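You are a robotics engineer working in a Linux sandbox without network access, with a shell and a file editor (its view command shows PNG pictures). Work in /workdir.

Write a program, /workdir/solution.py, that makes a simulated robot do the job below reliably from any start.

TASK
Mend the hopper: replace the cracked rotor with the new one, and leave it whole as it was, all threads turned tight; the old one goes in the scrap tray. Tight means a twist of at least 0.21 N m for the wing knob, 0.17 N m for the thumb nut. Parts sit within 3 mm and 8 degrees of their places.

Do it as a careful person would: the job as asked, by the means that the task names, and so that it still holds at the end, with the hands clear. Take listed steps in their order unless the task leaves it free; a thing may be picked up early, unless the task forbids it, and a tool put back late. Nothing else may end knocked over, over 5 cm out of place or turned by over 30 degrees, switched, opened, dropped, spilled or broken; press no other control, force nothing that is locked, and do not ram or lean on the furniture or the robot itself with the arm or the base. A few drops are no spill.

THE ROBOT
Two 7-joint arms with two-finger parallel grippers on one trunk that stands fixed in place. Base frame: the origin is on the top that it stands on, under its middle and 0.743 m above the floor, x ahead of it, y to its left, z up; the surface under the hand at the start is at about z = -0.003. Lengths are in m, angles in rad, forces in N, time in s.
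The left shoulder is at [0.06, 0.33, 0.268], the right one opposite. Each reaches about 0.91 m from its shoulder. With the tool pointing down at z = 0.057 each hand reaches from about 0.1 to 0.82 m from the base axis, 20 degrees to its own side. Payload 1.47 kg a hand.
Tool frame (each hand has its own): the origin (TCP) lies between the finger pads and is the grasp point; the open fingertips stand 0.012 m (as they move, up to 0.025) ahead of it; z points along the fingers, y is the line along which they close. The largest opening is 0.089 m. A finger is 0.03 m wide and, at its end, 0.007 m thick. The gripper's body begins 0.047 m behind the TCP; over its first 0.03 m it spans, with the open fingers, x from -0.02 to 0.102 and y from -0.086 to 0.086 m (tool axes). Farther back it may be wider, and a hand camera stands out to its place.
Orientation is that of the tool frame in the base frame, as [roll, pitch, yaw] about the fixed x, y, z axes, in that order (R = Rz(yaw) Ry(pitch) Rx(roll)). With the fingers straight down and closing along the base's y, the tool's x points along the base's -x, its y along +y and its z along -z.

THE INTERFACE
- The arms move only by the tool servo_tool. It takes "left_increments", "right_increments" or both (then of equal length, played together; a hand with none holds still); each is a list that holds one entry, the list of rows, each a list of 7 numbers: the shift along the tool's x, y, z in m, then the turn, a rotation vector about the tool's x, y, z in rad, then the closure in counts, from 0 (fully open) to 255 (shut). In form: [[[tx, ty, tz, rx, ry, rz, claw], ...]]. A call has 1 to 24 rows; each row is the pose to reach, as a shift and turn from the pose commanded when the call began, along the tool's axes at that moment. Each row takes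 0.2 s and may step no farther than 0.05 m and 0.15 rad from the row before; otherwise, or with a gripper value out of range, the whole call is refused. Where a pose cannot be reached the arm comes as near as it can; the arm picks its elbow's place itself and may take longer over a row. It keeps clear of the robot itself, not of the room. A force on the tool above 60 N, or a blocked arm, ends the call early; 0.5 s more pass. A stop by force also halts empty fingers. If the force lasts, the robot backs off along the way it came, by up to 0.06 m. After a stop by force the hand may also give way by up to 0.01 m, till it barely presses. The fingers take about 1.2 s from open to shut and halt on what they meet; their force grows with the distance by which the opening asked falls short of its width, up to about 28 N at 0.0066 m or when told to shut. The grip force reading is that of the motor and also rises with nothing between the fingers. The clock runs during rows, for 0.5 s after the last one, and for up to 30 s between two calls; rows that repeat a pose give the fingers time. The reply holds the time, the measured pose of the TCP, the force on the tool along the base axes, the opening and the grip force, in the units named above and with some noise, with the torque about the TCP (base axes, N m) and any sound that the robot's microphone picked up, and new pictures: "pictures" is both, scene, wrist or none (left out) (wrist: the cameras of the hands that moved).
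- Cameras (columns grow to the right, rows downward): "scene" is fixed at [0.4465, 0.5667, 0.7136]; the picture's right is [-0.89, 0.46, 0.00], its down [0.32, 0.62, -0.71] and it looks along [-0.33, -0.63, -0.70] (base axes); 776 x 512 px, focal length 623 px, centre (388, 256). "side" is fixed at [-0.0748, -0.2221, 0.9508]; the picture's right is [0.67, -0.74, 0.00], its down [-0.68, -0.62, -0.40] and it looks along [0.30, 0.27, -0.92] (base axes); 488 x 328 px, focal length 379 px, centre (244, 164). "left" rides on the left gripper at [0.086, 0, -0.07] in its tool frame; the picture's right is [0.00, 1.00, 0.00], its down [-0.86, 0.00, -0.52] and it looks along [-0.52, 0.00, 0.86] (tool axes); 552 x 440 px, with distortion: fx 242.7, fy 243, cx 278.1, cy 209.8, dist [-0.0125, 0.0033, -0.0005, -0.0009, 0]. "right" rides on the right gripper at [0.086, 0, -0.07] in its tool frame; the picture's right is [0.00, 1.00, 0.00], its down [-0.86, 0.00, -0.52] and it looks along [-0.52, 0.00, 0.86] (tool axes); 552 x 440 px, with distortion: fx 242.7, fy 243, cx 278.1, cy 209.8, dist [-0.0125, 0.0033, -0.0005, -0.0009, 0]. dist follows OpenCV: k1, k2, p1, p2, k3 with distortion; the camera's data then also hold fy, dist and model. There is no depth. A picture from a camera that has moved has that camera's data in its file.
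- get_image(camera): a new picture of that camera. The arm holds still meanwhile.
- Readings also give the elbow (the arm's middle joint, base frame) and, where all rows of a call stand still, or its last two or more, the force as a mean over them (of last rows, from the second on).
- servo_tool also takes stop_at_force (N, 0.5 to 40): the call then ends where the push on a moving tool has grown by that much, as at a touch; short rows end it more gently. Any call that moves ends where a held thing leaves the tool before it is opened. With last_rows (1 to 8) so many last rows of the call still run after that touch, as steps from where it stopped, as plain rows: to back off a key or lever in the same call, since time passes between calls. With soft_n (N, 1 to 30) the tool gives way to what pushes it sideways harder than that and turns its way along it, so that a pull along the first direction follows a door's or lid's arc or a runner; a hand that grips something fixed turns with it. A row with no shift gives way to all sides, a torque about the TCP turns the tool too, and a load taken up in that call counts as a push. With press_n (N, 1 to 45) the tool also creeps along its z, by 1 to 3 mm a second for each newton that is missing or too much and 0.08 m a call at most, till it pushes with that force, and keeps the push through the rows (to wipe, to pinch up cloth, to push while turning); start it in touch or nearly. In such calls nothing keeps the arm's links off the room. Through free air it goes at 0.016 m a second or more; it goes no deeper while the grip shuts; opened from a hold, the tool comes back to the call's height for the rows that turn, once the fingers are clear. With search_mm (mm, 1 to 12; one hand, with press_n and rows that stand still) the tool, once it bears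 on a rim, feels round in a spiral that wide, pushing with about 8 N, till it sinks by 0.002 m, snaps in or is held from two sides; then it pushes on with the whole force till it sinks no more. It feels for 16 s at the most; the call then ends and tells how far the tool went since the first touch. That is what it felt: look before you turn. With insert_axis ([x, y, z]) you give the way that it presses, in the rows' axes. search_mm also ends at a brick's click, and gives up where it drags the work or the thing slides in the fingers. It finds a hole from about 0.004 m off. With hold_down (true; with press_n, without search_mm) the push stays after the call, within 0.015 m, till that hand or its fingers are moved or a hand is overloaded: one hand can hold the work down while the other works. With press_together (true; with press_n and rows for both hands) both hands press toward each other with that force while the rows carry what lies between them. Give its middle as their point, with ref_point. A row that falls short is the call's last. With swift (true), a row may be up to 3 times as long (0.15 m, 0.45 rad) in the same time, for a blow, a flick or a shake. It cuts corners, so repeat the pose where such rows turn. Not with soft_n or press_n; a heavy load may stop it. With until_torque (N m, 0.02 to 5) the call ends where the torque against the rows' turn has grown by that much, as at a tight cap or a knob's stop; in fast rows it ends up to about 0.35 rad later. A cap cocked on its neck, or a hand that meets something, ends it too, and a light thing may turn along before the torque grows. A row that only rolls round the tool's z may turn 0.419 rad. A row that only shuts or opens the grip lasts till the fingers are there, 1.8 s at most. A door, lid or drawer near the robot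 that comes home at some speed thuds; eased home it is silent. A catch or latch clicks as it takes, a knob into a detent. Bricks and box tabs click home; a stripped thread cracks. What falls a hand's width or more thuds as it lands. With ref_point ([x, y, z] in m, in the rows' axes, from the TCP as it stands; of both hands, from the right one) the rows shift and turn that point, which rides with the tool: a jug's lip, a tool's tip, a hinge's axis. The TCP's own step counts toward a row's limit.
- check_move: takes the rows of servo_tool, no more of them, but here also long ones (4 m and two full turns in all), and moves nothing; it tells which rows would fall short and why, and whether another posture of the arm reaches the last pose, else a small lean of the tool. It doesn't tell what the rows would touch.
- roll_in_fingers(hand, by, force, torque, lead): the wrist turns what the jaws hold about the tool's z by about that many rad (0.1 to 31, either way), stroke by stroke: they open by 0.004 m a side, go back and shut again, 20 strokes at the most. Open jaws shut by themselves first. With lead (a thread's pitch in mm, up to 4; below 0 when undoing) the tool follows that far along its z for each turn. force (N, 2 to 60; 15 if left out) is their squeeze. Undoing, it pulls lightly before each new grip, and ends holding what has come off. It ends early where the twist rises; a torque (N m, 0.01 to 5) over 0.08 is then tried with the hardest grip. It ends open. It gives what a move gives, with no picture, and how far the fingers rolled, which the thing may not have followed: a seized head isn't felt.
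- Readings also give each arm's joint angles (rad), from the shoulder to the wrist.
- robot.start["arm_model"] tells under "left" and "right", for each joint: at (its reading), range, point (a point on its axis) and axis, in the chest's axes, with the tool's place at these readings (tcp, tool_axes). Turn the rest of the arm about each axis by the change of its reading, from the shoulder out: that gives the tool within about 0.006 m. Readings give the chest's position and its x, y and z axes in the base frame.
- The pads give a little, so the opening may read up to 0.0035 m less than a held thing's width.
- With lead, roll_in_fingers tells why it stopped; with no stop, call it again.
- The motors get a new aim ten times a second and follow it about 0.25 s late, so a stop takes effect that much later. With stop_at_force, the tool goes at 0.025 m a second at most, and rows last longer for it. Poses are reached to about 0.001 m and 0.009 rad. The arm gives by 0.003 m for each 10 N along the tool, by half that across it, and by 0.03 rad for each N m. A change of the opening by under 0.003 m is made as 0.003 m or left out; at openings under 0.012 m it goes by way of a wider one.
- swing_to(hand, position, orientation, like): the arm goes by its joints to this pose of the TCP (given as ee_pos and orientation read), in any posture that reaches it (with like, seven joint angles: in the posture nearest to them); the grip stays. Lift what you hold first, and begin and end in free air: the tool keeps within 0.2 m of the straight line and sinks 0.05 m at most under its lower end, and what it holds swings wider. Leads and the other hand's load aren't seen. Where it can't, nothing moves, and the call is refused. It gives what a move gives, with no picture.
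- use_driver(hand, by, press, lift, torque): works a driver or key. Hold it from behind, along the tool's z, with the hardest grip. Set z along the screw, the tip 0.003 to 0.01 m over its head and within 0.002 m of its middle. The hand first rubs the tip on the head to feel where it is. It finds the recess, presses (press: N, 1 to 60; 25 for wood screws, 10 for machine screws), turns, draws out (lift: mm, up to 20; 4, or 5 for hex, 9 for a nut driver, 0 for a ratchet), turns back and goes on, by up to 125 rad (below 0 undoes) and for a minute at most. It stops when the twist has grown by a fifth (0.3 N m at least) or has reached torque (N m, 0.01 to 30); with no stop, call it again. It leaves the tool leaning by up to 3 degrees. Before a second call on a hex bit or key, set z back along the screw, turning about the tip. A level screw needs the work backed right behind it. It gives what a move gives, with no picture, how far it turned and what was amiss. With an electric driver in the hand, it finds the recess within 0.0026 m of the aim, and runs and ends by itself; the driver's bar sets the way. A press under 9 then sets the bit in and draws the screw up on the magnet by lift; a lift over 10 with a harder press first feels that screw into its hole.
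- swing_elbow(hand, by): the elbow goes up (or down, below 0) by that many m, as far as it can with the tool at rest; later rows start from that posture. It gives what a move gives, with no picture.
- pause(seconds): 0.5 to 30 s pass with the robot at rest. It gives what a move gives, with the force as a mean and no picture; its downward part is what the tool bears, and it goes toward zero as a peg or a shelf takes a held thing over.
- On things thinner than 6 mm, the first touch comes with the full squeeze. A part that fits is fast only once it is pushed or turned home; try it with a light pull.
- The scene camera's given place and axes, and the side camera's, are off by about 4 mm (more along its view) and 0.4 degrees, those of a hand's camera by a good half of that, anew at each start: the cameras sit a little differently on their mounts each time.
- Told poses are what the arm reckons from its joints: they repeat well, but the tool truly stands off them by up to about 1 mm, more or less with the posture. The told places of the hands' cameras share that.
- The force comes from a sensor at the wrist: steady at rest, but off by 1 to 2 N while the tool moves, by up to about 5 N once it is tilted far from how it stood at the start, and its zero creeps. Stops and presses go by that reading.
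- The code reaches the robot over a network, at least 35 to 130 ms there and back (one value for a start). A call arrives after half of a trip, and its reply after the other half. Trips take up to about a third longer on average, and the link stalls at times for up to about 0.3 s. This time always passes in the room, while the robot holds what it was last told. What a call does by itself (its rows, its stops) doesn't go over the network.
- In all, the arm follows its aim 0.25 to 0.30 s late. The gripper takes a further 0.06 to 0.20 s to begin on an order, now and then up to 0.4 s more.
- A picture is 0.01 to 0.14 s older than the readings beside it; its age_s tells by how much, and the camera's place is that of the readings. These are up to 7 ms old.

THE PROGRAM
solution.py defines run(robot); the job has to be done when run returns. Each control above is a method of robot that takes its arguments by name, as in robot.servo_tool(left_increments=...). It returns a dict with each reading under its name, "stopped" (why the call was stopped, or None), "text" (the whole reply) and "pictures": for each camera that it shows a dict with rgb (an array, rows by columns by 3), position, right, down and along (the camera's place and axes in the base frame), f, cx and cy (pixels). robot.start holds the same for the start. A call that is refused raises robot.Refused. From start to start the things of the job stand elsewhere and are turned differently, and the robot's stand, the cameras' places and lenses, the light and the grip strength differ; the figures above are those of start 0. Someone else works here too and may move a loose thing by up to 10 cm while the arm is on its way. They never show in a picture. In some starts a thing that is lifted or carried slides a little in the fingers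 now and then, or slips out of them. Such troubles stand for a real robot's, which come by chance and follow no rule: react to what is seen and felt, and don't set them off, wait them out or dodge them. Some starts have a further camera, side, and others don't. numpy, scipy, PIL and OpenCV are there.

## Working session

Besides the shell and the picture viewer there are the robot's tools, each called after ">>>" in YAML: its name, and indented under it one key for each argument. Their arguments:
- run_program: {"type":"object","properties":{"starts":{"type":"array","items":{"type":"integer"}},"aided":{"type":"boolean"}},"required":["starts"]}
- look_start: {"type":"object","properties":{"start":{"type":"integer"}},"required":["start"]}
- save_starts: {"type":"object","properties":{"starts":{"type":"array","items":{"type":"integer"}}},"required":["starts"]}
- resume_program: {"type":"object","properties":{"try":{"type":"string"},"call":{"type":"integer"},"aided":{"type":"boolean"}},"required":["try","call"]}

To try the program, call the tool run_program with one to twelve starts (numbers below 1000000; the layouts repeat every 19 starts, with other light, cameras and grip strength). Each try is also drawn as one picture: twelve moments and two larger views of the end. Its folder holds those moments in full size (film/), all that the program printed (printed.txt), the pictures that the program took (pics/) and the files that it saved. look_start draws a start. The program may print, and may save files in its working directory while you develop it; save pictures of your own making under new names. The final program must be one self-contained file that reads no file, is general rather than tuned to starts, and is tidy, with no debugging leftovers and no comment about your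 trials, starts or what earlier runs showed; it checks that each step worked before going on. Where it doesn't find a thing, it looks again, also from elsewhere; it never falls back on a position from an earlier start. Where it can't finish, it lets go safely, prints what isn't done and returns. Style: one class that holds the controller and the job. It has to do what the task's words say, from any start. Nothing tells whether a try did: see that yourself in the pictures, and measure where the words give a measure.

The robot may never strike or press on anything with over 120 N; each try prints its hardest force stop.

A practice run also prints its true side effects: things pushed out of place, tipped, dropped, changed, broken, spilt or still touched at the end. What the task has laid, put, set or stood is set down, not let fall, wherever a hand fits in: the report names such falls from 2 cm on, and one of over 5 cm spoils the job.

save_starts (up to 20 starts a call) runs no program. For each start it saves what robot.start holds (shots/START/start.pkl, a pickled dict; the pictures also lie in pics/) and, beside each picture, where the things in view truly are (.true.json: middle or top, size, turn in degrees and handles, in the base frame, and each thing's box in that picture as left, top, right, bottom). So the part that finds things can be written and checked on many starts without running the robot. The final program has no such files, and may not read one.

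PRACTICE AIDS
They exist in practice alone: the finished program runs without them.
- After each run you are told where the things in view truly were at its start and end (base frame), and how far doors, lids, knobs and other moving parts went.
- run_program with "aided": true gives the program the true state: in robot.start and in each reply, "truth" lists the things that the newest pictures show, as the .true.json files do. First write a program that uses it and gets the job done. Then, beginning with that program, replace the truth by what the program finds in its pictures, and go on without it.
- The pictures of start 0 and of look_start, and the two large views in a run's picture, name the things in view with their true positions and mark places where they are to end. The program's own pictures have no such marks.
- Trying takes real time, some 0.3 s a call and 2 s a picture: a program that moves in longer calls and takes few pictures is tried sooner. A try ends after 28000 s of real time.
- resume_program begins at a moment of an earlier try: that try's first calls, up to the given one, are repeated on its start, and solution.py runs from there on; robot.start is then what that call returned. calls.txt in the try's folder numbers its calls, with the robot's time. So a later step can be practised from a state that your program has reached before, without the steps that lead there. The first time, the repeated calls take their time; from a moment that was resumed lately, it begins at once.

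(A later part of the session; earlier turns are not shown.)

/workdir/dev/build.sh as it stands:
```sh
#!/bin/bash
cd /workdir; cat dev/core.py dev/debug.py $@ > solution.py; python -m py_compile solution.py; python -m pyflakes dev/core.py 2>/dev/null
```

```bash
cd /workdir; sed -n 420,1100p dev/core.py
```

```text
            raise RuntimeError(f"the {part.name} does not come loose")
        self.play(self.roll_rows(-1, 0, max(work.span[1] - self.turned(work), 0)))
        thread.engaged -= work.span[1] / (2 * np.pi)
        while thread.engaged > 0.5 or self.is_fast():
            if thread.engaged < -thread.turns:
                thread.engaged = thread.turns / 2
                raise RuntimeError(f"the {part.name} does not come off its thread")
            self.strokes(work)
        thread.engaged = 0

    def screw_home(self, part, origin):
        thread, work = part.thread, self.begin_work(part, 1, origin)
        self.set_gap(0)
        self.require_grip(part)
        snug = self.play(self.roll_rows(1, 0, max(work.span[1] - self.turned(work), 0), 0.2),
                         until_torque=0.1)
        self.set_gap(thread.opening * self.scale)
        tool = self.tool()
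        self.settle(downward((*self.seat(part)[:2, 3], tool[2, 3]), heading_of(tool)))
        work = self.begin_work(part, 1, origin)
        while not snug:
            if thread.engaged > 2 * thread.turns:
                thread.engaged = thread.turns / 2
                raise RuntimeError(f"the {part.name} does not draw tight")
            snug = self.strokes(work)
        thread.engaged = thread.turns
        self.set_gap(0)
        twists = self.wrench(
            work, thread.step, lambda twists: sum(t >= thread.aim for t in twists) >= thread.proofs)
        part.pose = self.seat(part)
        if max(twists) < thread.tight + 0.01:
            raise RuntimeError(f"the {part.name} took only {max(twists):.2f} N m")

    def turned(self, work):
        """How far the hand has turned, the way that the work goes, from where it gripped."""
        return (work.way * turn_of(inv(work.origin) @ self.tool())[2] + 1) % (2 * np.pi) - 1

    @staticmethod
    def roll_rows(way, start, end, step=0.415):
        count = max(1, int(np.ceil(abs(end - start) / step)))
        return [spin(way * angle) for angle in np.linspace(start, end, count + 1)[1:]]

    def regrip(self, work, gap, strokes=0):
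        """Open, turn back and grip again at the part's height, after so many quick strokes."""
        grasp = self.seat(work.part) @ self.grip_frame(work.part, work.part.grips[0])
        advance = frame((0, 0, np.clip(self.tool()[2, 3] - grasp[2, 3], -0.002, 0.002)))
        back, ahead = np.array(work.span) - min(self.turned(work), work.span[1] + 0.05)
        rows, at = [], 0
        for stroke in range(strokes + 1):
            if stroke:
                rows += [(pose, gap) for pose in self.roll_rows(work.way, back, ahead)]
                at = ahead
            poses = [spin(work.way * at)] + self.roll_rows(work.way, at, back)
            rows += [(pose, work.thread.opening * self.scale) for pose in poses] + [(poses[-1], gap)]
        self.play([frame()] + [advance @ pose for pose, _ in rows],
                  gaps=[rows[0][1]] + [gap for _, gap in rows])

    def strokes(self, work):
        """Turn the part on by a few light strokes; tell whether the last one met resistance."""
        span = work.span[1] - work.span[0]
        self.regrip(work, work.part.width * self.scale - 0.0045, work.thread.strokes - 1)
        self.require_grip(work.part)
        work.thread.engaged += work.way * work.thread.strokes * span / (2 * np.pi)
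        work.part.pose = self.seat(work.part)
        if work.way < 0:
            return self.play(self.roll_rows(-1, 0, span))
        return self.play(self.roll_rows(1, 0, span, 0.06 + span / 20), gaps=0, until_torque=0.1)

    def wrench(self, work, step, enough):
        """Turn in small steps with the hardest grip; give the twists felt, at rest, on the way."""
        end = work.span[1] + (work.thread.spare if work.way > 0 else 0)
        twists = []
        while len(twists) < 60 and not enough(twists):
            if self.turned(work) + step > end + 0.03:
                self.regrip(work, 0)
            self.play([spin(work.way * step)], gaps=0)
            twists.append(work.way * (self.read("torque")[2] - work.zero))
        return twists

    # ---- Moving ----

    def read(self, name):
        return self.reply[f"{self.hand}_{name}"]

    def tool(self):
        turn = Rotation.from_euler("xyz", self.read("orientation")).as_rotvec()
        return frame(self.read("ee_pos"), turn)

    def note(self, reply):
        """Take in new readings and keep track of what the hand holds."""
        self.reply = reply
        part = self.held
        if part:
            part.pose = self.tool() @ inv(self.grip)
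            if self.read("finger_gap") < 0.4 * part.width * self.scale:
                self.held, part.pose = None, frame((*part.pose[:2, 3], self.table))
                raise RuntimeError(f"the {part.name} slipped out of the fingers")

    def play(self, poses, gaps=None, **options):
        """Run through poses given in the tool's frame; tell whether the call ended early."""
        arm = self.arms[self.hand]
        gaps = np.broadcast_to(arm.gap if gaps is None else gaps, len(poses))
        rows = [np.r_[pose[:3, 3], turn_of(pose), 255 * (1 - min(gap / FULL_GAP, 1))].tolist()
                for pose, gap in zip(poses, gaps)]
        arm.gap = gaps[-1]
        self.note(self.robot.servo_tool(**{f"{self.hand}_increments": [rows]}, **options))
        return bool(self.reply["stopped"])

    def set_gap(self, gap):
        self.play([frame()], gaps=gap)

    def move(self, goal, step=0.04, **options):
        """Go straight to a pose; tell whether the tool was stopped on the way."""
        while True:
            way = inv(self.tool()) @ goal
            shift, turn = way[:3, 3], turn_of(way)
            count = 1 + int(max(norm(shift) / step, norm(turn) / 0.14))
            shares = np.arange(1, min(count, 24) + 1) / count
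            stopped = self.play([frame(share * shift, share * turn) for share in shares], **options)
            if stopped or count <= 24:
                return stopped

    def settle(self, goal):
        for _ in range(3):
            way = inv(self.tool()) @ goal
            if norm(way[:2, 3]) < 0.0003 and abs(way[2, 3]) < 0.001 and norm(turn_of(way)) < 0.01:
                break
            self.move(goal, step=0.003)

    def travel(self, goal):
        """Swing over to a pose, no higher than it takes to pass clear of everything."""
        start, best = self.tool(), None
        for height in max(start[2, 3], goal[2, 3]) + np.arange(0, 0.3, 0.025):
            ends = [raised(pose, height - pose[2, 3]) for pose in (start, goal)]
            first, last = (self.posture(self.hand, pose) for pose in ends)
            if last is None:
                continue
            path = np.linspace(self.read("joint angles") if first is None else first, last, 20)
            clearance = min(0.025, *(self.clearance(self.hand, angles) for angles in path))
            if best is None or clearance > best.clearance + 0.001:
                best = Record(clearance=clearance, ends=ends, angles=last)
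            if clearance >= 0.025:
                break
        if best is None:
            raise RuntimeError("the place is out of reach")
        if best.ends[0][2, 3] > start[2, 3] + 0.003:
            self.move(best.ends[0], step=0.03)
        self.note(self.robot.swing_to(
            hand=self.hand, position=best.ends[1][:3, 3].tolist(), like=best.angles.tolist(),
            orientation=Rotation.from_matrix(goal[:3, :3]).as_euler("xyz").tolist()))
        if self.reply["stopped"]:
            raise RuntimeError("the arm was stopped on its way")
        if best.ends[1][2, 3] > goal[2, 3] + 0.003:
            self.move(goal, step=0.02)

    def park(self):
        self.travel(downward((0.34, self.arms[self.hand].points[0, 1], 0.55), np.pi))

    def use(self, hand):
        if hand != self.hand:
            self.park()
            self.hand = hand
        if not self.arms[hand].calibrated:
            self.calibrate(self.look_round(self.round_hopper()))

    def require_reach(self, goal, sweep):
        """Have the robot confirm that the tool gets to a pose and can turn there."""
        ways = [inv(self.tool()) @ goal @ spin(angle) for angle in np.linspace(*sweep, 6)]
        claw = 255 * (1 - self.read("finger_gap") / FULL_GAP)
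        rows = [np.r_[way[:3, 3], turn_of(way), claw].tolist() for way in ways]
        if "fall short" in self.robot.check_move(**{f"{self.hand}_increments": [rows]})["text"]:
            self.out_of_reach.append((self.hand, goal))
            raise RuntimeError("the arm does not get there this way")

    # ---- Planning ----

    def read_arm(self, hand):
        model = self.reply["arm_model"][hand]
        chest, tool = frame(self.reply["chest position"]), frame(model["tcp"])
        chest[:3, :3] = np.transpose(self.reply["chest axes"])
        tool[:3, :3] = np.transpose(model["tool_axes"])
        return Record(at=np.array(model["at"]), limits=np.array(model["range"]), tool=chest @ tool,
                      points=apply(chest, np.array(model["point"])),
                      axes=np.array(model["axis"]) @ chest[:3, :3].T,
                      gap=FULL_GAP, mount=frame(), white=None, calibrated=False)

    def links(self, hand, angles):
        """The tool's pose and the joints' places and axes at these joint angles."""
        arm, motion, points, axes = self.arms[hand], frame(), [], []
        for point, axis, angle in zip(arm.points, arm.axes, angles - arm.at):
            points.append(apply(motion, point))
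            axes.append(motion[:3, :3] @ axis)
            motion = motion @ frame(point, angle * axis) @ frame(-point)
        return motion @ arm.tool, np.array(points), np.array(axes)

    def posture(self, hand, goal):
        """Joint angles that reach a pose with the elbow straight up, or None."""
        arm, free = self.arms[hand], [0, 1, 3, 4, 5, 6]
        side = np.sign(arm.axes[0, 2])
        bearing = np.arctan2(*(goal[:2, 3] - arm.points[0, :2])[::-1])
        roll = side * (bearing - heading_of(goal)) + np.pi
        angles = np.array([side * bearing, 0, 0, 2.2, 0, 1, roll])
        for _ in range(30):
            tool, points, axes = self.links(hand, angles)
            error = np.r_[goal[:3, 3] - tool[:3, 3], 0.3 * turn_of(goal @ inv(tool))]
            if norm(error) < 1e-4:
                angles[6] = (angles[6] + np.pi) % (2 * np.pi) - np.pi
                slack = np.minimum(angles - arm.limits[:, 0], arm.limits[:, 1] - angles)
                return angles if slack.min() > 0.03 else None
            jacobian = np.r_[np.cross(axes, tool[:3, 3] - points).T, 0.3 * axes.T][:, free]
            change = jacobian.T @ np.linalg.solve(jacobian @ jacobian.T + 1e-4 * np.eye(6), error)
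            angles[free] += change * min(1, 0.5 / abs(change).max())
        return None

    def solids(self, things):
        rows = [np.empty((0, 6))]
        for thing in things:
            if thing.pose is not None:
                solids = self.scale * thing.solids
                feet = apply(thing.pose, solids[:, [0, 1, 3]])
                rows.append(np.c_[feet[:, :2], solids[:, 2], feet[:, 2],
                                  feet[:, 2] + solids[:, 4] - solids[:, 3], solids[:, 5]])
        return np.vstack(rows)

    def stand(self):
        """The robot's mast and the arms' pedestals as solids."""
        return np.array(MAST + [(*arm.points[0, :2], radius, 0, top, 0) for arm in self.arms.values()
                                for radius, top in ((0.06, 0.34), (0.085, 0.012))])

    @staticmethod
    def on_map(grid, points):
        cells = (points[:, :2] - MAP_CORNER).T / MAP_STEP
        return ndimage.map_coordinates(grid, cells, order=1, mode="nearest")

    def clearance(self, hand, angles, at_work=False, skip=()):
        """The least distance from the arm to anything; on its way, the table and load count too."""
        tool, points, _ = self.links(hand, angles)
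        forearm = np.r_[np.linspace(points[3], points[5], 4), points[6:]]
        balls = np.r_[np.c_[forearm, np.full(len(forearm), 0.045)],
                      np.c_[apply(tool, HAND_BALLS[:, :3]), HAND_BALLS[:, 3]]]
        if self.held and not at_work:
            load = apply(tool @ inv(self.grip), self.scale * self.held.outline[::2, [0, 1, 4]])
            balls = np.r_[balls, np.c_[load, np.full(len(load), 0.005)]]
        solids = np.r_[self.stand(), self.solids(self.all_but(self.held, *skip))]
        beside = norm(balls[:, None, :2] - solids[:, :2], axis=2) - solids[:, 2]
        beside[:len(forearm), len(MAST):len(self.stand())] = 1  # the robot minds this itself
        gaps = np.maximum(beside, balls[:, 2:3] - solids[:, 4]).min(axis=1)
        heights = balls[:, 2] - self.table
        if not at_work:
            gaps = np.minimum(gaps, heights)
        if self.tall_room is not None:
            beside = self.on_map(self.tall_room, balls[:, :2] - np.outer(heights, (SLOPE, 0)))
            gaps = np.minimum(gaps, np.maximum(beside, heights - TALLEST))
        return (gaps - balls[:, 3]).min()

    def span(self, part, way, tool):
        """From and to which angle, counted the way that a part is turned, its strokes go."""
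        askew = way * ((heading_of(self.base.pose) - heading_of(tool) + np.pi / 2) % np.pi - np.pi / 2)
        return np.clip(part.thread.span, -part.thread.window - askew, part.thread.window - askew)

    def sweep(self, part, way, tool):
        """Between which angles the tool turns to do up (way 1) or undo (way -1) a part."""
        if not (way and part.thread):
            return 0, 0
        return way * (self.span(part, way, tool) + (0, part.thread.spare if way > 0 else 0))

    def rate(self, hand, tool, part=None, way=0):
        """How well a pose suits for work, mostly by its clearance; with a way, on the hopper."""
        arm, angles = self.arms[hand], self.posture(hand, tool)
        if angles is None or self.barred(hand, tool):
            return -1
        sweep = self.sweep(part, way, tool)
        rolls = np.linspace(*sweep, 1 + int(np.ceil(np.ptp(sweep) / 0.42)))
        rolls = angles[6] + rolls * np.sign(arm.axes[6] @ arm.tool[:3, 2])
        if abs(rolls).max() > arm.limits[6, 1] - 0.02:
            return -1
        skip = [part, *self.hopper()] if way else [part]
        score = min(AMPLE, *(self.clearance(hand, np.r_[angles[:6], roll], True, skip)
                             for roll in rolls))
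        blinded = self.bowl.seated and apart(tool @ frame((0.086, 0, 0)), self.base.pose) < 0.05
        stretch = max(0, norm(tool[:2, 3] - arm.points[0, :2]) - 0.62)
        turning = abs(angles[6] - self.reply[f"{hand}_joint angles"][6])
        cramp = np.ptp(part.thread.span) - np.ptp(self.span(part, way, tool)) if any(sweep) else 0
        return (score - 0.018 * (hand != "left") - 0.008 * blinded - 0.3 * stretch
                - 0.0005 * turning - 0.03 * cramp)

    def grip_frame(self, part, grip, turn=0, lean=0):
        """The tool in the part's frame; it leans about the middle of where the pads touch."""
< truncated lines 289-428 >
...   solids = np.r_[self.stand(), self.solids(self.things)]
        to_known = np.min([norm(cells - solid[:2], axis=2) - solid[2] for solid in solids], axis=0)
        bare, disc = to_known < 0.025, cv2.getStructuringElement(cv2.MORPH_ELLIPSE, (21, 21))
        for view in views:
            grey, *tints = cv2.split(cv2.GaussianBlur(view.colours, (0, 0), 1.2))
            plain = cv2.morphologyEx(grey, cv2.MORPH_GRADIENT, np.ones((3, 3))) < 0.02
            plain &= np.abs(tints).max(axis=0) < 0.12 * grey ** 2
            stretches = ndimage.label(cv2.erode(cv2.medianBlur(plain * view.mask, 3), disc))[0]
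            pixels = self.project(view, np.dstack([cells, np.full(MAP_CELLS, self.table)]))
            labels = self.sample(cv2.dilate(stretches.astype(np.uint16), disc), pixels, nearest=True)
            bare |= (labels > 0) & np.isin(labels, labels[to_known < 0.005])
        clutter = ndimage.binary_opening(~bare, iterations=2, border_value=1)
        tall = ndimage.binary_opening(clutter & (cells[..., 0] > 0.15), np.ones((13, 13)))
        distance = ndimage.distance_transform_edt
        self.room, self.tall_room = (MAP_STEP * (distance(~taken) - distance(taken))
                                     for taken in (clutter, tall))

    def feel_table(self):
        """Touch bare table with the shut fingers, and set everything at that height."""
        self.set_gap(0.012)
        self.held, self.grip = self.knob, self.grip_frame(self.knob, self.knob.grips[0])
        goal, self.held = self.free_spot({self.hand}) @ self.grip, None
        self.travel(raised(goal, 0.04))
        if abs(self.touch_down(raised(goal, -0.004), 0.016)) > 0.015:
            raise RuntimeError("the table is not where it seems to be")
        rise = self.tool()[2, 3] - TIP - self.table
        self.table += rise
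        for thing in self.things:
            thing.pose = raised(thing.pose, rise)

    # ---- Seeing ----

    def picture(self):
        self.note(self.robot.pause(seconds=0.5))
        shot = self.robot.get_image(camera=self.hand)["pictures"][self.hand]
        camera = frame(shot["position"])
        camera[:3, :3] = np.transpose([shot["right"], shot["down"], shot["along"]])
        return Record(rgb=shot["rgb"], camera=camera, focal=(shot["f"], shot.get("fy", shot["f"])),
                      centre=(shot["cx"], shot["cy"]), lens=shot.get("dist", np.zeros(5)),
                      arm=self.arms[self.hand], tool=self.tool(), gap=self.read("finger_gap"))

    def develop(self, view):
        """Add to a picture its colour channels, and a mask of what the hand leaves in sight."""
        red, green, blue = cv2.split(cv2.GaussianBlur(view.rgb / view.arm.white, (0, 0), 0.6))
        view.colours = np.dstack([np.sqrt((red + green + blue) / 3 + 0.02), blue - red,
                                  (red + green) / 2 - blue, red - (green + blue) / 2])
        mask, inner = np.ones(view.rgb.shape[:2], np.uint8), view.gap / 2
        tip = TIP - 0.0135 * (view.gap / FULL_GAP) ** 3.5
        blocks = [((-0.016, 0.016), (inner, inner + 0.008), (-0.02, tip)),
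                  ((-0.016, 0.016), (inner, inner + 0.015), (-0.03, tip - 0.028)),
                  ((-0.018, 0.018), (inner, inner + 0.024), (-0.055, tip - 0.048)),
                  ((-0.02, 0.02), (0, 0.086), (-0.07, -0.044))]
        for side, block in product((1, -1), blocks):
            corners = self.project(view, apply(view.tool, np.array([*product(*block)]) * (1, side, 1)))
            cv2.fillConvexPoly(mask, cv2.convexHull(corners.round().astype(np.int32)), 0)
        view.mask = cv2.erode(mask, np.ones((5, 5)), borderValue=0)
        return view

    def snap(self):
        return self.develop(self.picture())

    @staticmethod
    def project(view, points, nudge=np.eye(4)):
        local = apply(inv(view.camera @ view.arm.mount @ nudge), points)
        x, y = (local[..., axis] / np.maximum(local[..., 2], 0.01) for axis in (0, 1))
        k1, k2, p1, p2, k3 = view.lens
        square = np.minimum(x * x + y * y, 4)
        radial = 1 + square * (k1 + square * (k2 + square * k3))
        bent = [x * radial + 2 * p1 * x * y + p2 * (square + 2 * x * x),
                y * radial + 2 * p2 * x * y + p1 * (square + 2 * y * y)]
        return np.stack(bent, axis=-1) * view.focal + view.centre

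    @staticmethod
    def sample(image, pixels, nearest=False):
        mode = cv2.INTER_NEAREST if nearest else cv2.INTER_LINEAR
        return cv2.remap(image, pixels.astype(np.float32), None, mode)

    def flatten(self, view, cells, height):
        """A picture's colours on a level grid, and which of its cells are in sight."""
        pixels = self.project(view, np.dstack([cells, np.full(cells.shape[:2], height)]))
        return self.sample(view.colours, pixels), self.sample(view.mask, pixels, nearest=True) > 0

    def all_but(self, *some):
        return [thing for thing in self.things if not any(thing is other for other in some)]

    def hopper(self):
        return [thing for thing in self.things if thing.seated]

    def radius(self, thing):
        return self.scale * norm(thing.outline[:, :2], axis=1).max()

    def shift(self, things, motion, growth=0.0):
        """Move things together, turning them about the foot of the first."""
        origin = things[0].pose[:3, 3].copy()
        for thing in things:
            spread = frame(growth * (thing.pose[:3, 3] - origin) - origin)
            thing.pose = frame(origin) @ motion @ spread @ thing.pose
        self.scale *= 1 + growth

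    def outline(self, things):
        """Feet, tops and normals of the things' outlines in the base frame, colours and signs."""
        feet, tops = (np.vstack([apply(t.pose, self.scale * t.outline[:, [0, 1, column]])
                                 for t in things]) for column in (4, 5))
        normals = np.vstack([t.outline[:, 2:4] @ t.pose[:3, :2].T for t in things])
        colours, signs = np.vstack([t.outline[:, 6:] for t in things]).astype(int).T
        return feet, tops, normals, colours, signs

    def hidden(self, points, tops, eye):
        """Which points lie behind a solid that is taller than their own edge."""
        middle, radius, foot, top, inner = np.split(self.solids(self.things), [2, 3, 4, 5], axis=1)
        slope = (eye - points)[:, :2] / np.maximum(eye[2] - points[:, 2:], 1e-3)
        start, end = (points[:, :2] - middle[:, None]
                      + np.maximum(np.minimum(level, eye[2]) - points[:, 2], 0.002)[..., None] * slope
                      for level in (foot, top))
        ray = end - start
        share = np.clip(-(start * ray).sum(axis=2) / ((ray * ray).sum(axis=2) + 1e-12), 0, 1)
        nearest = norm(start + share[..., None] * ray, axis=2)
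        farthest = np.maximum(norm(start, axis=2), norm(end, axis=2))
        return ((top > tops[:, 2] + 0.0025) & (nearest < radius) & (farthest > inner)).any(axis=0)

    def match(self, things, view, reach):
        """For each point of the outlines, the edge in the picture within reach (pixels) of it."""
        feet, tops, normals, colours, signs = self.outline(things)
        eye = view.camera[:3, 3]
        points = np.where((normals * (eye - tops)).sum(axis=1, keepdims=True) > 0, feet, tops)
        pixels = self.project(view, points)
        along = self.project(view, points + 1e-4 * np.cross(things[0].pose[:3, 2], normals)) - pixels
        along /= norm(along, axis=1, keepdims=True) + 1e-12
        across = along[:, ::-1] * (1, -1)
        outward = self.project(view, points + 1e-4 * normals) - pixels
        across *= np.sign((across * outward).sum(axis=1, keepdims=True))
        seen = self.sample(view.mask, pixels[None], nearest=True)[0] > 0
        seen &= ~self.hidden(points, tops, eye)

        offsets, each = np.arange(-reach - 1.5, reach + 1.51, 0.5), np.arange(len(points))
        lines = pixels[:, None] + offsets[:, None] * across[:, None]
        profiles = sum(self.sample(view.colours, lines + side * along[:, None])[each, :, colours]
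                       for side in (-1, 0, 1)) / 3
        steps, offsets = profiles[:, :-4] - profiles[:, 4:], offsets[3:-3]
        steps = np.where(signs[:, None], steps * signs[:, None], abs(steps))
        before, here, after = steps[:, :-2], steps[:, 1:-1], steps[:, 2:]
        peaks = np.where((here >= before) & (here > after) & (here > 0.02), here, 0)
        best = each, np.argmax(np.sqrt(peaks) / (1 + (offsets / reach) ** 2), axis=1)
        bend = np.minimum(before[best] - 2 * here[best] + after[best], -1e-6)
        miss = offsets[best[1]] + 0.25 * np.clip((before[best] - after[best]) / bend, -1, 1)
        return Record(view=view, points=points, across=across, seen=seen, miss=miss,
                      edges=pixels + miss[:, None] * across,
                      weights=seen * peaks[best] / (peaks[best] + 0.04))

    def fit(self, things, views, doubt, reach=6):
        """Move things together till their outlines lie on edges; give the share that does.

        The doubt may go on, after the pose, with the camera's mount and the scale.
        """
        doubt = np.r_[doubt, np.zeros(13 - len(doubt))]
        units = np.diag(doubt)[doubt > 0]
        total = np.zeros(len(units))
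        for reach in np.geomspace(reach, 2, 5):
            matches = [self.match(things, view, reach) for view in views]
            origin = things[0].pose[:3, 3]
            misses = self.misses(matches, origin, np.zeros(13))
            slopes = np.transpose([(self.misses(matches, origin, 1e-3 * unit) - misses) / 1e-3
                                   for unit in units])
            strengths = np.concatenate([match.weights for match in matches])
            step = np.zeros(len(units))
            for width in np.geomspace(reach / 2, max(0.4, reach / 8), 10):
                weighted = slopes.T * strengths / (1 + ((misses + slopes @ step) / width) ** 2)
                step = -np.linalg.solve(weighted @ slopes + np.eye(len(units)), weighted @ misses + total)
            total += step
            change = step @ units
            self.shift(things, frame(change[:3], change[3:6]), change[12])
            views[0].arm.mount = views[0].arm.mount @ frame(change[6:9], change[9:12])
        matches = [self.match(things, view, 2) for view in views]
        slack = 2 if things[0] is self.tray else 0.9
        hits = sum(((match.weights > 0) & (abs(match.miss) < slack)).sum() for match in matches)
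        return hits / max(sum(match.seen.sum() for match in matches), 25)

    def misses(self, matches, origin, change):
        motion, nudge = frame(origin + change[:3], change[3:6]), frame(change[6:9], change[9:12])
        misses = []
        for match in matches:
            points = apply(motion, (1 + change[12]) * (match.points - origin))
            misses.append(((self.project(match.view, points, nudge) - match.edges) * match.across).sum(1))
        return np.concatenate(misses)

    def candidates(self, things, views, span, step=0.002):
        """The level motions, up to span, that lay the outlines best along edges, with scores."""
        _, tops, normals, colours, _ = self.outline(things)
        origin = things[0].pose[:3, 3]
        spokes, normals = (tops - origin)[:, :2] @ (1, 1j) / step, normals[:, :2] @ (1, 1j)
        rim, half = int(abs(spokes).max()) + 2, int(span / step)
        cells = origin[:2] + step * (np.moveaxis(np.indices([2 * (rim + half) + 1] * 2), 0, -1) - rim - half)
        layers, layer_of = np.unique(np.c_[tops[:, 2].round(3), colours], axis=0, return_inverse=True)
        fields = np.zeros((len(layers), *cells.shape[:2]), np.complex64)
        for (field, (height, colour)), view in product(zip(fields, layers), views):
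            flat, seen = self.flatten(view, cells, height)
            down, right = np.gradient(cv2.GaussianBlur(flat[..., int(colour)], (0, 0), 1))
            slope = (down + 1j * right) * ndimage.binary_erosion(seen, iterations=2)
            field += slope ** 2 / (abs(slope) ** 2 + 0.015 ** 2)
        count = int(np.ceil(2 * np.pi / things[0].symmetry * rim / 2))
        turns = (np.arange(count) - count // 2) * 2 * np.pi / things[0].symmetry / count
        scores = np.zeros((count, 2 * half + 1, 2 * half + 1), np.float32)
        for score, rotor in zip(scores, np.exp(1j * turns)):
            for layer, spoke, normal in zip(layer_of.ravel(), spokes * rotor, normals * rotor):
                row, column = rim + round(spoke.real), rim + round(spoke.imag)
                window = fields[layer, row:row + len(score), column:column + len(score)]
                score += (window * np.complex64(np.conj(normal) ** 2)).real
        best = scores.max(axis=0)
        peaks = np.argwhere(best == ndimage.maximum_filter(best, 9))
        peaks = sorted(map(tuple, peaks), key=lambda peak: -best[peak])[:5]
        return [(best[peak], frame((*step * (np.array(peak) - half), 0))
                 @ spin(turns[scores[:, peak[0], peak[1]].argmax()])) for peak in peaks]

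    def search(self, things, views, span):
        """Put things where they match best within span, if they match well; give how well."""
        before = [thing.pose for thing in things]
        best, poses = self.fit(things, views, ON_TABLE), [thing.pose for thing in things]
        if best < 0.7:
            self.restore(things, before)
            for _, motion in self.candidates(things, views, span):
                self.restore(things, before)
                self.shift(things, motion)
                quality = self.fit(things, views, ON_TABLE)
                if quality > best and self.plausible(things[0]):
                    best, poses = quality, [thing.pose for thing in things]
        self.restore(things, poses if best >= GOOD_MATCH else before)
        return best

    @staticmethod
    def restore(things, poses):
        for thing, pose in zip(things, poses):
            thing.pose = pose

    def plausible(self, thing):
        """A thing is not where its twin is known to be."""
        return not any(other is not thing and other.pose is not None
                       and np.array_equal(other.outline, thing.outline)
                       and apart(other.pose, thing.pose) < 2 * self.radius(thing) for other in self.things)

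    def locate(self, thing, view):
        """Bring the place of a thing, or of the hopper that it sits on, up to date."""
        if not thing.seated:
            return self.search([thing], [view], 0.12) >= GOOD_MATCH
        plain = [part for part in self.hopper() if part is not self.knob]
        knob = inv(self.base.pose) @ self.knob.pose
        if self.search(plain, [view], 0.12) < GOOD_MATCH:
            return False
        for part in (self.base, self.bowl):
            if self.bowl.seated:
                self.fit([part], [view], 0.1 * np.array(ON_TABLE), 3)
        if self.knob.seated:
            self.knob.pose = self.base.pose @ knob
        return True
```

```bash
cd /workdir; cat dev/debug.py; cat dev/ed.py
```

```text
# ======== development layer ========
import pickle, time, os, sys, traceback
NAMES = {'hopper': 'hopper base', 'bowl': 'hopper bowl', 'new rotor': 'rotor'}
class Spy:
    def __init__(s, robot): s.r, s.start, s.Refused, s.n, s.m, s.truth, s.last = robot, robot.start, robot.Refused, 0, None, [], None
    def __getattr__(s, name):
        def call(**kw):
            s.n += 1; who = [f.name for f in traceback.extract_stack()[:-1] if f.name not in ('play', 'move', 'picture', 'snap', 'wrapped')][-1]
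            try: r = getattr(s.r, name)(**kw)
            except s.Refused as e: s.m.log(f'  !! {name} refused: {e}'); raise
            h = s.m.hand
            if name == 'get_image': s.truth = r.get('truth', [])
            elif name == 'check_move':
                if 'every row' not in r['text']: s.m.log('  !! check ' + r['text'][:300].replace('\n', ' | '))
            elif name != 'pause':
                st = (r['stopped'] or '').replace('stopped in row', 'SR').replace('the force on the tool changed by as much as was asked', 'force').replace(f' ({h} hand)', '').split('; the commanded')[0]
                ex = [l for l in r['text'].split('\n') if l and not l.startswith(('left_', 'right_', 'chest', 't:', 'stopped', 'head')) and 'joints allow' not in l]
                R = Rotation.from_euler('xyz', r[h + '_orientation']).as_matrix()
                s.m.log(f"  #{s.n} {r['t']:.0f}s {who} {h[0]} {(np.array(r[h+'_ee_pos'])*1000).round(1).tolist()} y{np.degrees(heading_of(R)):.0f} F{r[h+'_ft_force']} Tz{r[h+'_torque'][2]} g{r[h+'_finger_gap']*1000:.1f}/{r[h+'_gripper_force']} {st} {'!! ' + str(ex) if ex else ''}".replace(', ', ','))
            return r
        return call
class Dev(HopperMender):
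    def __init__(s, robot):
        super().__init__(robot); robot.m = s; s.nview = 0
    def log(s, t):
        with open('log.txt', 'a') as f: f.write(t + '\n')
    def state(s): return {k: v for k, v in s.__dict__.items() if k not in ('robot', 'reply')}
    def attempt(s, text, step, *a):
        s.log(f'== {text} (call {s.robot.n})'); pickle.dump(s.state(), open(f'state_{s.robot.n}.pkl', 'wb'))
        def wrapped(*a):
            try: step(*a)
            except (RuntimeError, s.robot.Refused) as e: s.log(f'!! TROUBLE {e}'); raise
        return super().attempt(text, wrapped, *a)
    def picture(s):
        v = super().picture(); s.nview += 1; v.n = s.nview; v.truth = s.robot.truth
        os.makedirs('v', exist_ok=True); d = dict(v.__dict__); d['rgb'] = cv2.imencode('.png', v.rgb)[1]
        pickle.dump((s.state(), d), open(f'v/{v.n}.pkl', 'wb')); return v
    def err(s, t, v):
        T = [x for x in v.truth if x['name'] == NAMES.get(t.name, t.name) and 'centre' in x]
        if not T: return f'{t.name} at {(t.pose[:3,3]*1000).round()} no truth'
        hgt = t.solids[:, 4].max() * s.scale if t.name != 'wing knob' else 19.7 * s.scale; c = apply(t.pose, np.array([0, 0, hgt / 2]))
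        x = min(T, key=lambda x: norm(c - x['centre'])); p = 360 / t.symmetry
        return f"{t.name} err {((c - x['centre'])*1000).round(1).tolist()} {(np.degrees(heading_of(t.pose)) - x['yaw'] + p/2) % p - p/2:.1f}d tilt {np.degrees(np.arccos(min(1,t.pose[2,2]))):.0f}/{x['tilt']}".replace(', ', ',')
    def fit(s, things, views, *a, **k):
        q = super().fit(things, views, *a, **k); s.qs = getattr(s, 'qs', []) + [round(float(q), 2)]; return q
    def locate(s, t, v, *a, **k):
        s.qs = []; p = t.pose; ok = super().locate(t, v, *a, **k)
        s.log(f" v{v.n} locate {'' if ok else '!! FAILED '}{s.err(t, v)} moved {apart(p, t.pose)*1000:.1f} q{s.qs[:12]}"); return ok
    def see_held(s, v, *a, **k):
        s.qs = []; g = s.grip; r = super().see_held(v, *a, **k); d = (inv(s.grip) - inv(g))[:3, 3]
        s.log(f" v{v.n} held {s.err(s.held, v)} slid {(d*1000).round(1).tolist()} q{s.qs}"); return r
    def calibrate(s, views, *a, **k):
        s.qs = []; super().calibrate(views, *a, **k); m = s.arms[s.hand].mount
        s.log(f" cal {s.hand} {s.err(s.base, views[-1])} q{s.qs} table {s.table*1000:.1f} s {s.scale*1000:.3f} mount {(m[:3,3]*1000).round(1)} {np.degrees(turn_of(m)).round(2)}")
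    def wrench(s, *a):
        t = super().wrench(*a); s.log(' twists ' + ' '.join(f'{x*100:.0f}' for x in t)); return t
    def sink(s, part, goal, *a):
        ok = super().sink(part, goal, *a); s.log(f" sink {'' if ok else '!! FAILED '}{((s.tool() - goal)[:3,3]*1000).round(1).tolist()}"); return ok
    def choose_grasp(s, part, *a, **k):
        p = super().choose_grasp(part, *a, **k); T = part.pose @ p.grip
        s.log(f" plan {part.name} {p.hand} score {p.score*1000:.0f} head {np.degrees(heading_of(T)):.0f} lean {np.degrees(np.arccos(np.clip(-T[2,2],-1,1))):.0f}"); return p
def resumed(robot, path):
    spy = Spy(robot); m = Dev.__new__(Dev); m.__dict__.update(pickle.load(open(path, 'rb'))); m.robot, m.reply, spy.m = spy, robot.start, m
    spy.n = int(path.split('_')[-1][:-4]); return m
def run(robot):
    m = Dev(Spy(robot))
    try: m.mend()
    except Exception: m.log(traceback.format_exc()); raise
import re
class Ed:
    def __init__(s, f='/workdir/dev/core.py'): s.f=f; s.t=open(f).read()
    def sub(s, a, b, n=1):
        assert s.t.count(a)>=1 and (n==0 or s.t.count(a)==n), (s.t.count(a), a); s.t=s.t.replace(a,b); return s
    def method(s, name, text):
        """replace a whole method (text may hold several, or be empty)"""
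        m=re.search(r'(    @staticmethod\n)?    def %s\(.*?(?=\n    def |\n    @|\n    # ----|\n\ndef )'%name, s.t, re.S); assert m, name
        s.t=s.t[:m.start()]+(text.strip('\n')+'\n' if text.strip() else '')+s.t[m.end()+(0 if text.strip() else 1):]; return s
    def func(s, name, text):
        m=re.search(r'^def %s\(.*?(?=\n\n(def |class |# ))'%name, s.t, re.S|re.M); assert m, name
        s.t=s.t[:m.start()]+text.strip('\n')+'\n'+s.t[m.end():]; return s
    def save(s): open(s.f,'w').write(s.t)
```

```bash
cd /workdir; sed -n 705,850p dev/core.py
```

```text
    def grip_frame(self, part, grip, turn=0, lean=0):
        """The tool in the part's frame; it leans about the middle of where the pads touch."""
        offset, heading = grip
        pads = (0, offset * self.scale, part.tip_height * self.scale + 0.006 + 0.008 * abs(lean))
        return (spin(turn) @ downward(pads, heading) @ frame(turn=(0, lean, 0))
                @ frame((0, 0, 0.006 - TIP)))

    def choose_grasp(self, part, way=-1, prospects=None):
        """The best hand and grip. Prospects tell how well each of them suits the part's seat."""
        way = way if part.seated else 0
        turns = min(part.loose_turns, part.seat_turns, key=len) if way else part.loose_turns
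        leans = [0, 0.25, -0.25, 0.45, -0.45, 0.65, -0.65]
        if way or prospects:
            leans = leans[:3 if part is self.new else 1]
        best = None
        for lean in leans:
            if best and best.score > 0.02 - 0.02 * abs(lean):
                break
            for hand, (number, grip), turn in product(HANDS, enumerate(part.grips), turns):
                grip = self.grip_frame(part, grip, turn, lean)
                score = self.rate(hand, part.pose @ grip, part, way) - 0.02 * abs(lean)
                if prospects:
                    score = min(score, prospects[hand, number]) + 0.01 * score
                if best is None or score > best.score + 0.0002:
                    best = Record(score=score, hand=hand, grip=grip,
                                  sweep=self.sweep(part, way, part.pose @ grip))
        return best

    def barred(self, hand, tool):
        return any(hand == other and norm((inv(pose) @ tool)[:3, 3]) < 0.01
                   and norm(turn_of(inv(pose) @ tool)) < 0.18 for other, pose in self.out_of_reach)

    def best_turn(self, pose, turns, *work):
        """Of the ways to turn the held part at a pose, the one that suits the arm best."""
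        poses = [pose @ spin(turn) for turn in turns]
        scores = [self.rate(self.hand, pose @ self.grip, *work) for pose in poses]
        return max(scores), poses[np.argmax(np.array(scores) > max(scores) - 0.0002)]

    def free_spot(self, hands):
        """A pose for the held part on bare table, near by and in easy reach of these hands."""
        spots = np.mgrid[0.14:0.56:0.025, -0.35:0.62:0.025].reshape(2, -1).T
        solids = np.r_[self.stand(), self.solids(self.all_but(self.held))]
        room = (norm(spots[:, None] - solids[:, :2], axis=2) - solids[:, 2]).min(axis=1)
        room = np.minimum(room, self.on_map(self.room, spots)) - self.radius(self.held)
        cost = norm(spots - self.held.pose[:2, 3], axis=1) + 10 * np.maximum(0.06 - room, 0)
        for hand in hands:
            reach = norm(spots - self.arms[hand].points[0, :2], axis=1)
            cost += 10 * np.maximum(abs(reach - 0.46) - 0.2, 0)
        options = []
        for index in np.argsort(cost)[:10]:
            score, pose = self.best_turn(frame((*spots[index], self.table)), angles_round(8))
            options.append((score - 0.05 * cost[index], pose))
        return max(options, key=lambda option: option[0])[1]

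    # ---- Looking over the table ----

    def survey(self):
        for self.hand in HANDS:
            self.move(raised(self.tool(), 0.42 - self.tool()[2, 3]))
        self.park()
        self.hand = "left"
        self.set_gap(FULL_GAP)
        views = self.look_round(downward(place, np.pi) for place in SURVEY)
        self.discover_hopper(views)
        self.discover_tray(views)
        self.new.pose = frame((0.25, 0.1, self.table))
        if self.search([self.new], views, 0.5) < GOOD_MATCH:
            raise RuntimeError("the new rotor is not to be seen")
        self.map_table(views)
        views += self.look_round(self.round_hopper())
        self.feel_table()
        self.calibrate(views, scale_doubt=0.02)
        self.discover_tray(views)
        self.fit([self.new], views, ON_TABLE)
        self.map_table(views)

    def look_round(self, poses):
        pictures = []
        for pose in poses:
            self.travel(pose)
            pictures.append(self.picture())
        arm = self.arms[self.hand]
        if arm.white is None:
            upper = [view.rgb[:len(view.rgb) // 2:4, ::4].reshape(-1, 3) for view in pictures]
            arm.white = 2 * np.median(np.vstack(upper), axis=0).astype(np.float32)
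        return [self.develop(view) for view in pictures]

    def round_hopper(self):
        x, y = self.base.pose[:2, 3]
        heading = np.arctan2(*(self.arms[self.hand].points[0, :2] - (x, y))[::-1])
        for turn in (-1.6, 0, 1.6):
            poses = [downward((x, y, z), heading + turn) for z in (0.2, 0.25, 0.3)]
            yield max(poses, key=lambda pose: self.rate(self.hand, pose) - 0.01 * pose[2, 3])

    def calibrate(self, views, scale_doubt=0.0):
        if self.fit(self.hopper(), views, ON_TABLE + CAMERA_DOUBT + [scale_doubt], 12) < GOOD_MATCH:
            raise RuntimeError("the hopper does not match its pictures")
        self.arms[self.hand].calibrated = True

    def assemble(self, pose, parts):
        self.base.pose, self.base.seated = pose, True
        for part in parts:
            part.pose, part.seated = self.seat(part), True

    def discover_hopper(self, views):
        """Find the bowl's rim, which tells the place and size, then how the hopper is turned."""
        rim = make_thing("rim", [self.bowl.outline[:60]], [], 360)
        found = []
        for self.scale in np.arange(0.0009, 0.00122, 0.00004):
            rim.pose = frame((0.3, 0.05, self.table + self.scale * self.bowl.seat[2]))
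            found.append((*self.candidates([rim], views, 0.4, 0.003)[0], self.scale))
        _, motion, self.scale = max(found, key=lambda candidate: candidate[0])
        self.assemble(frame((0.3, 0.05, self.table)) @ motion, (self.bowl, *self.nuts))
        self.shift(self.hopper(), self.candidates(self.hopper(), views, 0.006, 0.003)[0][1])
        doubt = [0.004, 0.004, 0.006, 0, 0, 0.1] + CAMERA_DOUBT + [0.04]
        if self.fit(self.hopper(), views, doubt, 8) < GOOD_MATCH:
            raise RuntimeError("the hopper is not to be seen")
        self.assemble(self.base.pose, (self.knob, self.old))

    def discover_tray(self, views):
        """The tray is the largest patch that is yellow in most views."""
        step, height = 0.0015, 0.022
        cells = np.moveaxis(np.mgrid[0:0.6:step, -0.5:0.6:step], 0, -1)
        patch = True
        for level in (0.008, height):
            layers = [self.flatten(view, cells, self.table + level) for view in views]
            yellow = sum(seen & (colours[..., YELLOW] > 0.2) for colours, seen in layers)
            patch &= yellow > 0.6 * sum(seen for _, seen in layers)
        labels, _ = ndimage.label(ndimage.binary_opening(patch, iterations=2))
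        areas = np.bincount(labels.ravel(), minlength=2)[1:] * step ** 2
        if areas.max() < 0.01:
            raise RuntimeError("the scrap tray is not to be seen")
        middle, sides, angle = cv2.minAreaRect(cells[labels == 1 + areas.argmax()].astype(np.float32))
        self.things = self.all_but(self.tray)
        self.tray = make_tray(*np.array([*sides, 2 * height]) / 2 / self.scale)
        self.tray.pose = frame((*middle, self.table)) @ spin(np.radians(angle))
        self.things.append(self.tray)

    def map_table(self, views):
        """Bare table is smooth and grey over wide stretches, and adjoins the known things."""
        cells = MAP_CORNER + MAP_STEP * np.moveaxis(np.indices(MAP_CELLS), 0, -1)
        solids = np.r_[self.stand(), self.solids(self.things)]
        to_known = np.min([norm(cells - solid[:2], axis=2) - solid[2] for solid in solids], axis=0)
        bare, disc = to_known < 0.025, cv2.getStructuringElement(cv2.MORPH_ELLIPSE, (21, 21))
        for view in views:
```

```bash
cd /workdir; sed -n '1100,$p' dev/core.py; wc -l dev/core.py; bash dev/build.sh
```

```text
    def find(self, thing):
        """Look for a thing from several places, first round where it last was."""
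        x, y = thing.pose[:2, 3]
        places = [(x, y, 0.22), (x + 0.06, y, 0.3), *SURVEY]
        for place in places:
            poses = [downward(place, heading) for heading in angles_round(8)]
            pose = max(poses, key=lambda pose: self.rate(self.hand, pose))
            if self.rate(self.hand, pose) > 0:
                self.travel(pose)
                if self.locate(thing, self.snap()):
                    return
        raise RuntimeError(f"the {thing.name} is not to be seen")

    def see_held(self, view):
        """Measure how the held part sits in the fingers."""
        part, expected = self.held, self.held.pose
        quality = self.search([part], [view], 0.012)
        if quality < 0.8 or apart(part.pose, expected) > 0.001:
            quality = self.fit([part], [view], IN_HAND, 12)
        if quality >= GOOD_MATCH:
            self.grip = inv(part.pose) @ view.tool
        part.pose = view.tool @ inv(self.grip)


def run(robot):
    HopperMender(robot).mend()
1126 dev/core.py
```

>>> run_program:
  starts: [0,1,2,3]
  aided: true

```text
start 0: the program ran to its end; ended at 792 s after 380 calls; force stops 0; side effects: none; picture: runs/022_start0/film.png
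truly, at the start (base frame, m): hopper base middle [0.211, 0.012, 0.038], turned -83.0 degrees; rotor middle [0.268, 0.227, 0.009], turned -66.0 degrees; hopper bowl middle [0.211, 0.012, 0.082], turned -83.0 degrees; wing knob middle [0.211, 0.012, 0.079], turned -83.0 degrees; thumb nut middle [0.2, 0.106, 0.057], turned -83.0 degrees; thumb nut middle [0.222, -0.083, 0.057], turned -83.0 degrees; cracked rotor middle [0.211, 0.012, 0.058], turned -83.0 degrees; scrap tray top [0.242, -0.232, 0.001], turned -91.0 degrees; leaflet middle [0.48, -0.043, 0.135], turned -94.0 degrees; scrap tray middle [0.242, -0.232, 0.009], turned -91.0 degrees
truly, at the end (base frame, m): hopper base middle [0.21, 0.012, 0.038], turned -83.0 degrees; rotor middle [0.268, 0.227, 0.009], turned -66.0 degrees; hopper bowl middle [0.265, 0.5, 0.032], turned 44.0 degrees; wing knob middle [0.49, 0.3, 0.007], turned 113.0 degrees; thumb nut middle [0.339, 0.352, 0.004], turned 137.0 degrees; thumb nut middle [0.393, 0.275, 0.004], turned -83.0 degrees; cracked rotor middle [0.243, -0.232, 0.013], turned -90.0 degrees; scrap tray top [0.242, -0.232, 0.001], turned -91.0 degrees
Trying to fit the new rotor: the new rotor is not between the fingers
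Trying to fit the new rotor: the new rotor is not between the fingers
Trying to fit the new rotor: the new rotor is not between the fingers
Trying to fit the new rotor: the new rotor is not between the fingers
Trying to fit the new rotor: the new rotor is not between the fingers
Trying to fit the new rotor: the new rotor is not between the fingers
Not done: fit the new rotor; fit the wing knob; fit the bowl; fit the thumb nut; fit the thumb nut.

start 1: the program ran to its end; ended at 871 s after 500 calls; force stops 0; side effects: none; picture: runs/022_start1/film.png
truly, at the start (base frame, m): hopper base middle [0.275, 0.08, 0.037], turned -73.0 degrees; rotor middle [0.398, 0.37, 0.004], turned -47.0 degrees; hopper bowl middle [0.275, 0.08, 0.086], turned -73.0 degrees; wing knob middle [0.275, 0.08, 0.083], turned -73.0 degrees; thumb nut middle [0.244, 0.182, 0.059], turned -73.0 degrees; thumb nut middle [0.306, -0.022, 0.059], turned -73.0 degrees; cracked rotor middle [0.275, 0.08, 0.059], turned -73.0 degrees; scrap tray top [0.311, -0.233, -0.005], turned -92.0 degrees; leaflet middle [0.607, 0.023, 0.128], turned -95.0 degrees; scrap tray middle [0.311, -0.233, 0.003], turned -92.0 degrees; insulating tape middle [0.631, -0.422, 0.001], turned 88.0 degrees
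truly, at the end (base frame, m): hopper base middle [0.271, 0.082, 0.037], turned -73.0 degrees; rotor middle [0.398, 0.37, 0.004], turned -47.0 degrees; hopper bowl middle [0.24, 0.5, 0.03], turned 45.0 degrees; wing knob middle [0.271, 0.082, 0.086], turned -75.0 degrees; thumb nut middle [0.389, 0.226, -0.001], turned -54.0 degrees; thumb nut middle [0.165, -0.101, -0.001], turned -75.0 degrees; cracked rotor middle [0.271, 0.082, 0.059], turned -74.0 degrees; scrap tray top [0.311, -0.233, -0.005], turned -92.0 degrees
Trying to take off the thumb nut: the fingers do not hold the thumb nut
Trying to take off the thumb nut: the fingers do not hold the thumb nut
Trying to take off the thumb nut: the thumb nut is not between the fingers
Trying to take off the thumb nut: the fingers do not hold the thumb nut
Trying to take off the thumb nut: the fingers do not hold the thumb nut
Trying to take off the wing knob: the fingers do not hold the wing knob
Trying to take off the wing knob: the fingers do not hold the wing knob
Trying to take off the wing knob: the fingers do not hold the wing knob
Trying to take off the wing knob: the fingers do not hold the wing knob
Trying to take off the wing knob: the fingers do not hold the wing knob
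Trying to take off the wing knob: the fingers do not hold the wing knob
Not done: take off the wing knob; put the cracked rotor in the scrap tray; fit the new rotor; fit the wing knob; fit the bowl; fit the thumb nut; fit the thumb nut.

start 2: the program ran to its end; ended at 275 s after 210 calls; force stops 0; side effects: none; picture: runs/022_start2/film.png
truly, at the start (base frame, m): hopper base middle [0.221, 0.111, 0.031], turned -47.0 degrees; rotor middle [0.263, 0.337, 0.002], turned -115.0 degrees; hopper bowl middle [0.221, 0.111, 0.075], turned -47.0 degrees; wing knob middle [0.221, 0.111, 0.073], turned -47.0 degrees; thumb nut middle [0.157, 0.18, 0.051], turned -47.0 degrees; thumb nut middle [0.286, 0.042, 0.051], turned -47.0 degrees; cracked rotor middle [0.221, 0.111, 0.051], turned -47.0 degrees; scrap tray top [0.313, -0.144, -0.005], turned -84.0 degrees; leaflet middle [0.557, 0.119, 0.118], turned -95.0 degrees; scrap tray middle [0.313, -0.144, 0.002], turned -84.0 degrees; oil can middle [0.571, 0.679, 0.088], turned -64.0 degrees; insulating tape middle [0.655, -0.288, 0.001], turned -84.0 degrees
truly, at the end (base frame, m): hopper base middle [0.136, 0.087, 0.031], turned 24.0 degrees; rotor middle [0.263, 0.337, 0.002], turned -115.0 degrees; hopper bowl middle [0.136, 0.087, 0.075], turned 24.0 degrees; wing knob middle [0.136, 0.087, 0.073], turned 24.0 degrees; thumb nut middle [0.049, 0.049, 0.051], turned 24.0 degrees; thumb nut middle [0.222, 0.125, 0.051], turned 24.0 degrees; cracked rotor middle [0.136, 0.087, 0.051], turned 22.0 degrees; scrap tray top [0.313, -0.144, -0.005], turned -84.0 degrees
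Trying to take off the thumb nut: the fingers do not hold the thumb nut
Trying to take off the thumb nut: the thumb nut has moved
Trying to take off the thumb nut: the fingers do not hold the thumb nut
Trying to take off the thumb nut: the thumb nut has moved
Trying to take off the thumb nut: the fingers do not hold the thumb nut
Trying to take off the thumb nut: the thumb nut has moved
Not done: take off the thumb nut; take off the thumb nut; take off the bowl; take off the wing knob; put the cracked rotor in the scrap tray; fit the new rotor; fit the wing knob; fit the bowl; fit the thumb nut; fit the thumb nut.

start 3: the program ran to its end; ended at 827 s after 390 calls; force stops 0; side effects: none; picture: runs/022_start3/film.png
truly, at the start (base frame, m): hopper base middle [0.3, 0.184, 0.043], turned -69.0 degrees; rotor middle [0.249, 0.423, 0.011], turned 151.0 degrees; hopper bowl middle [0.3, 0.184, 0.09], turned -69.0 degrees; wing knob middle [0.3, 0.184, 0.088], turned -69.0 degrees; thumb nut middle [0.263, 0.28, 0.064], turned -69.0 degrees; thumb nut middle [0.337, 0.088, 0.064], turned -69.0 degrees; cracked rotor middle [0.3, 0.184, 0.064], turned -69.0 degrees; scrap tray top [0.309, -0.187, 0.003], turned -91.0 degrees; leaflet middle [0.596, 0.004, 0.129], turned -94.0 degrees; oil can middle [0.671, 0.595, 0.097], turned -71.0 degrees; scrap tray middle [0.309, -0.187, 0.011], turned -91.0 degrees
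truly, at the end (base frame, m): hopper base middle [0.299, 0.185, 0.043], turned -69.0 degrees; rotor middle [0.249, 0.423, 0.011], turned 151.0 degrees; hopper bowl middle [0.464, 0.525, 0.037], turned 0.0 degrees; wing knob middle [0.441, 0.25, 0.009], turned 45.0 degrees; thumb nut middle [0.362, 0.375, 0.006], turned 151.0 degrees; thumb nut middle [0.392, -0.002, 0.006], turned 137.0 degrees; cracked rotor middle [0.309, -0.187, 0.015], turned -122.0 degrees; scrap tray top [0.309, -0.187, 0.003], turned -91.0 degrees
Trying to fit the new rotor: the new rotor is not between the fingers
Trying to fit the new rotor: the new rotor is not between the fingers
Trying to fit the new rotor: the new rotor is not between the fingers
Trying to fit the new rotor: the new rotor is not between the fingers
Trying to fit the new rotor: the new rotor is not between the fingers
Trying to fit the new rotor: the new rotor is not between the fingers
Not done: fit the new rotor; fit the wing knob; fit the bowl; fit the thumb nut; fit the thumb nut.
```

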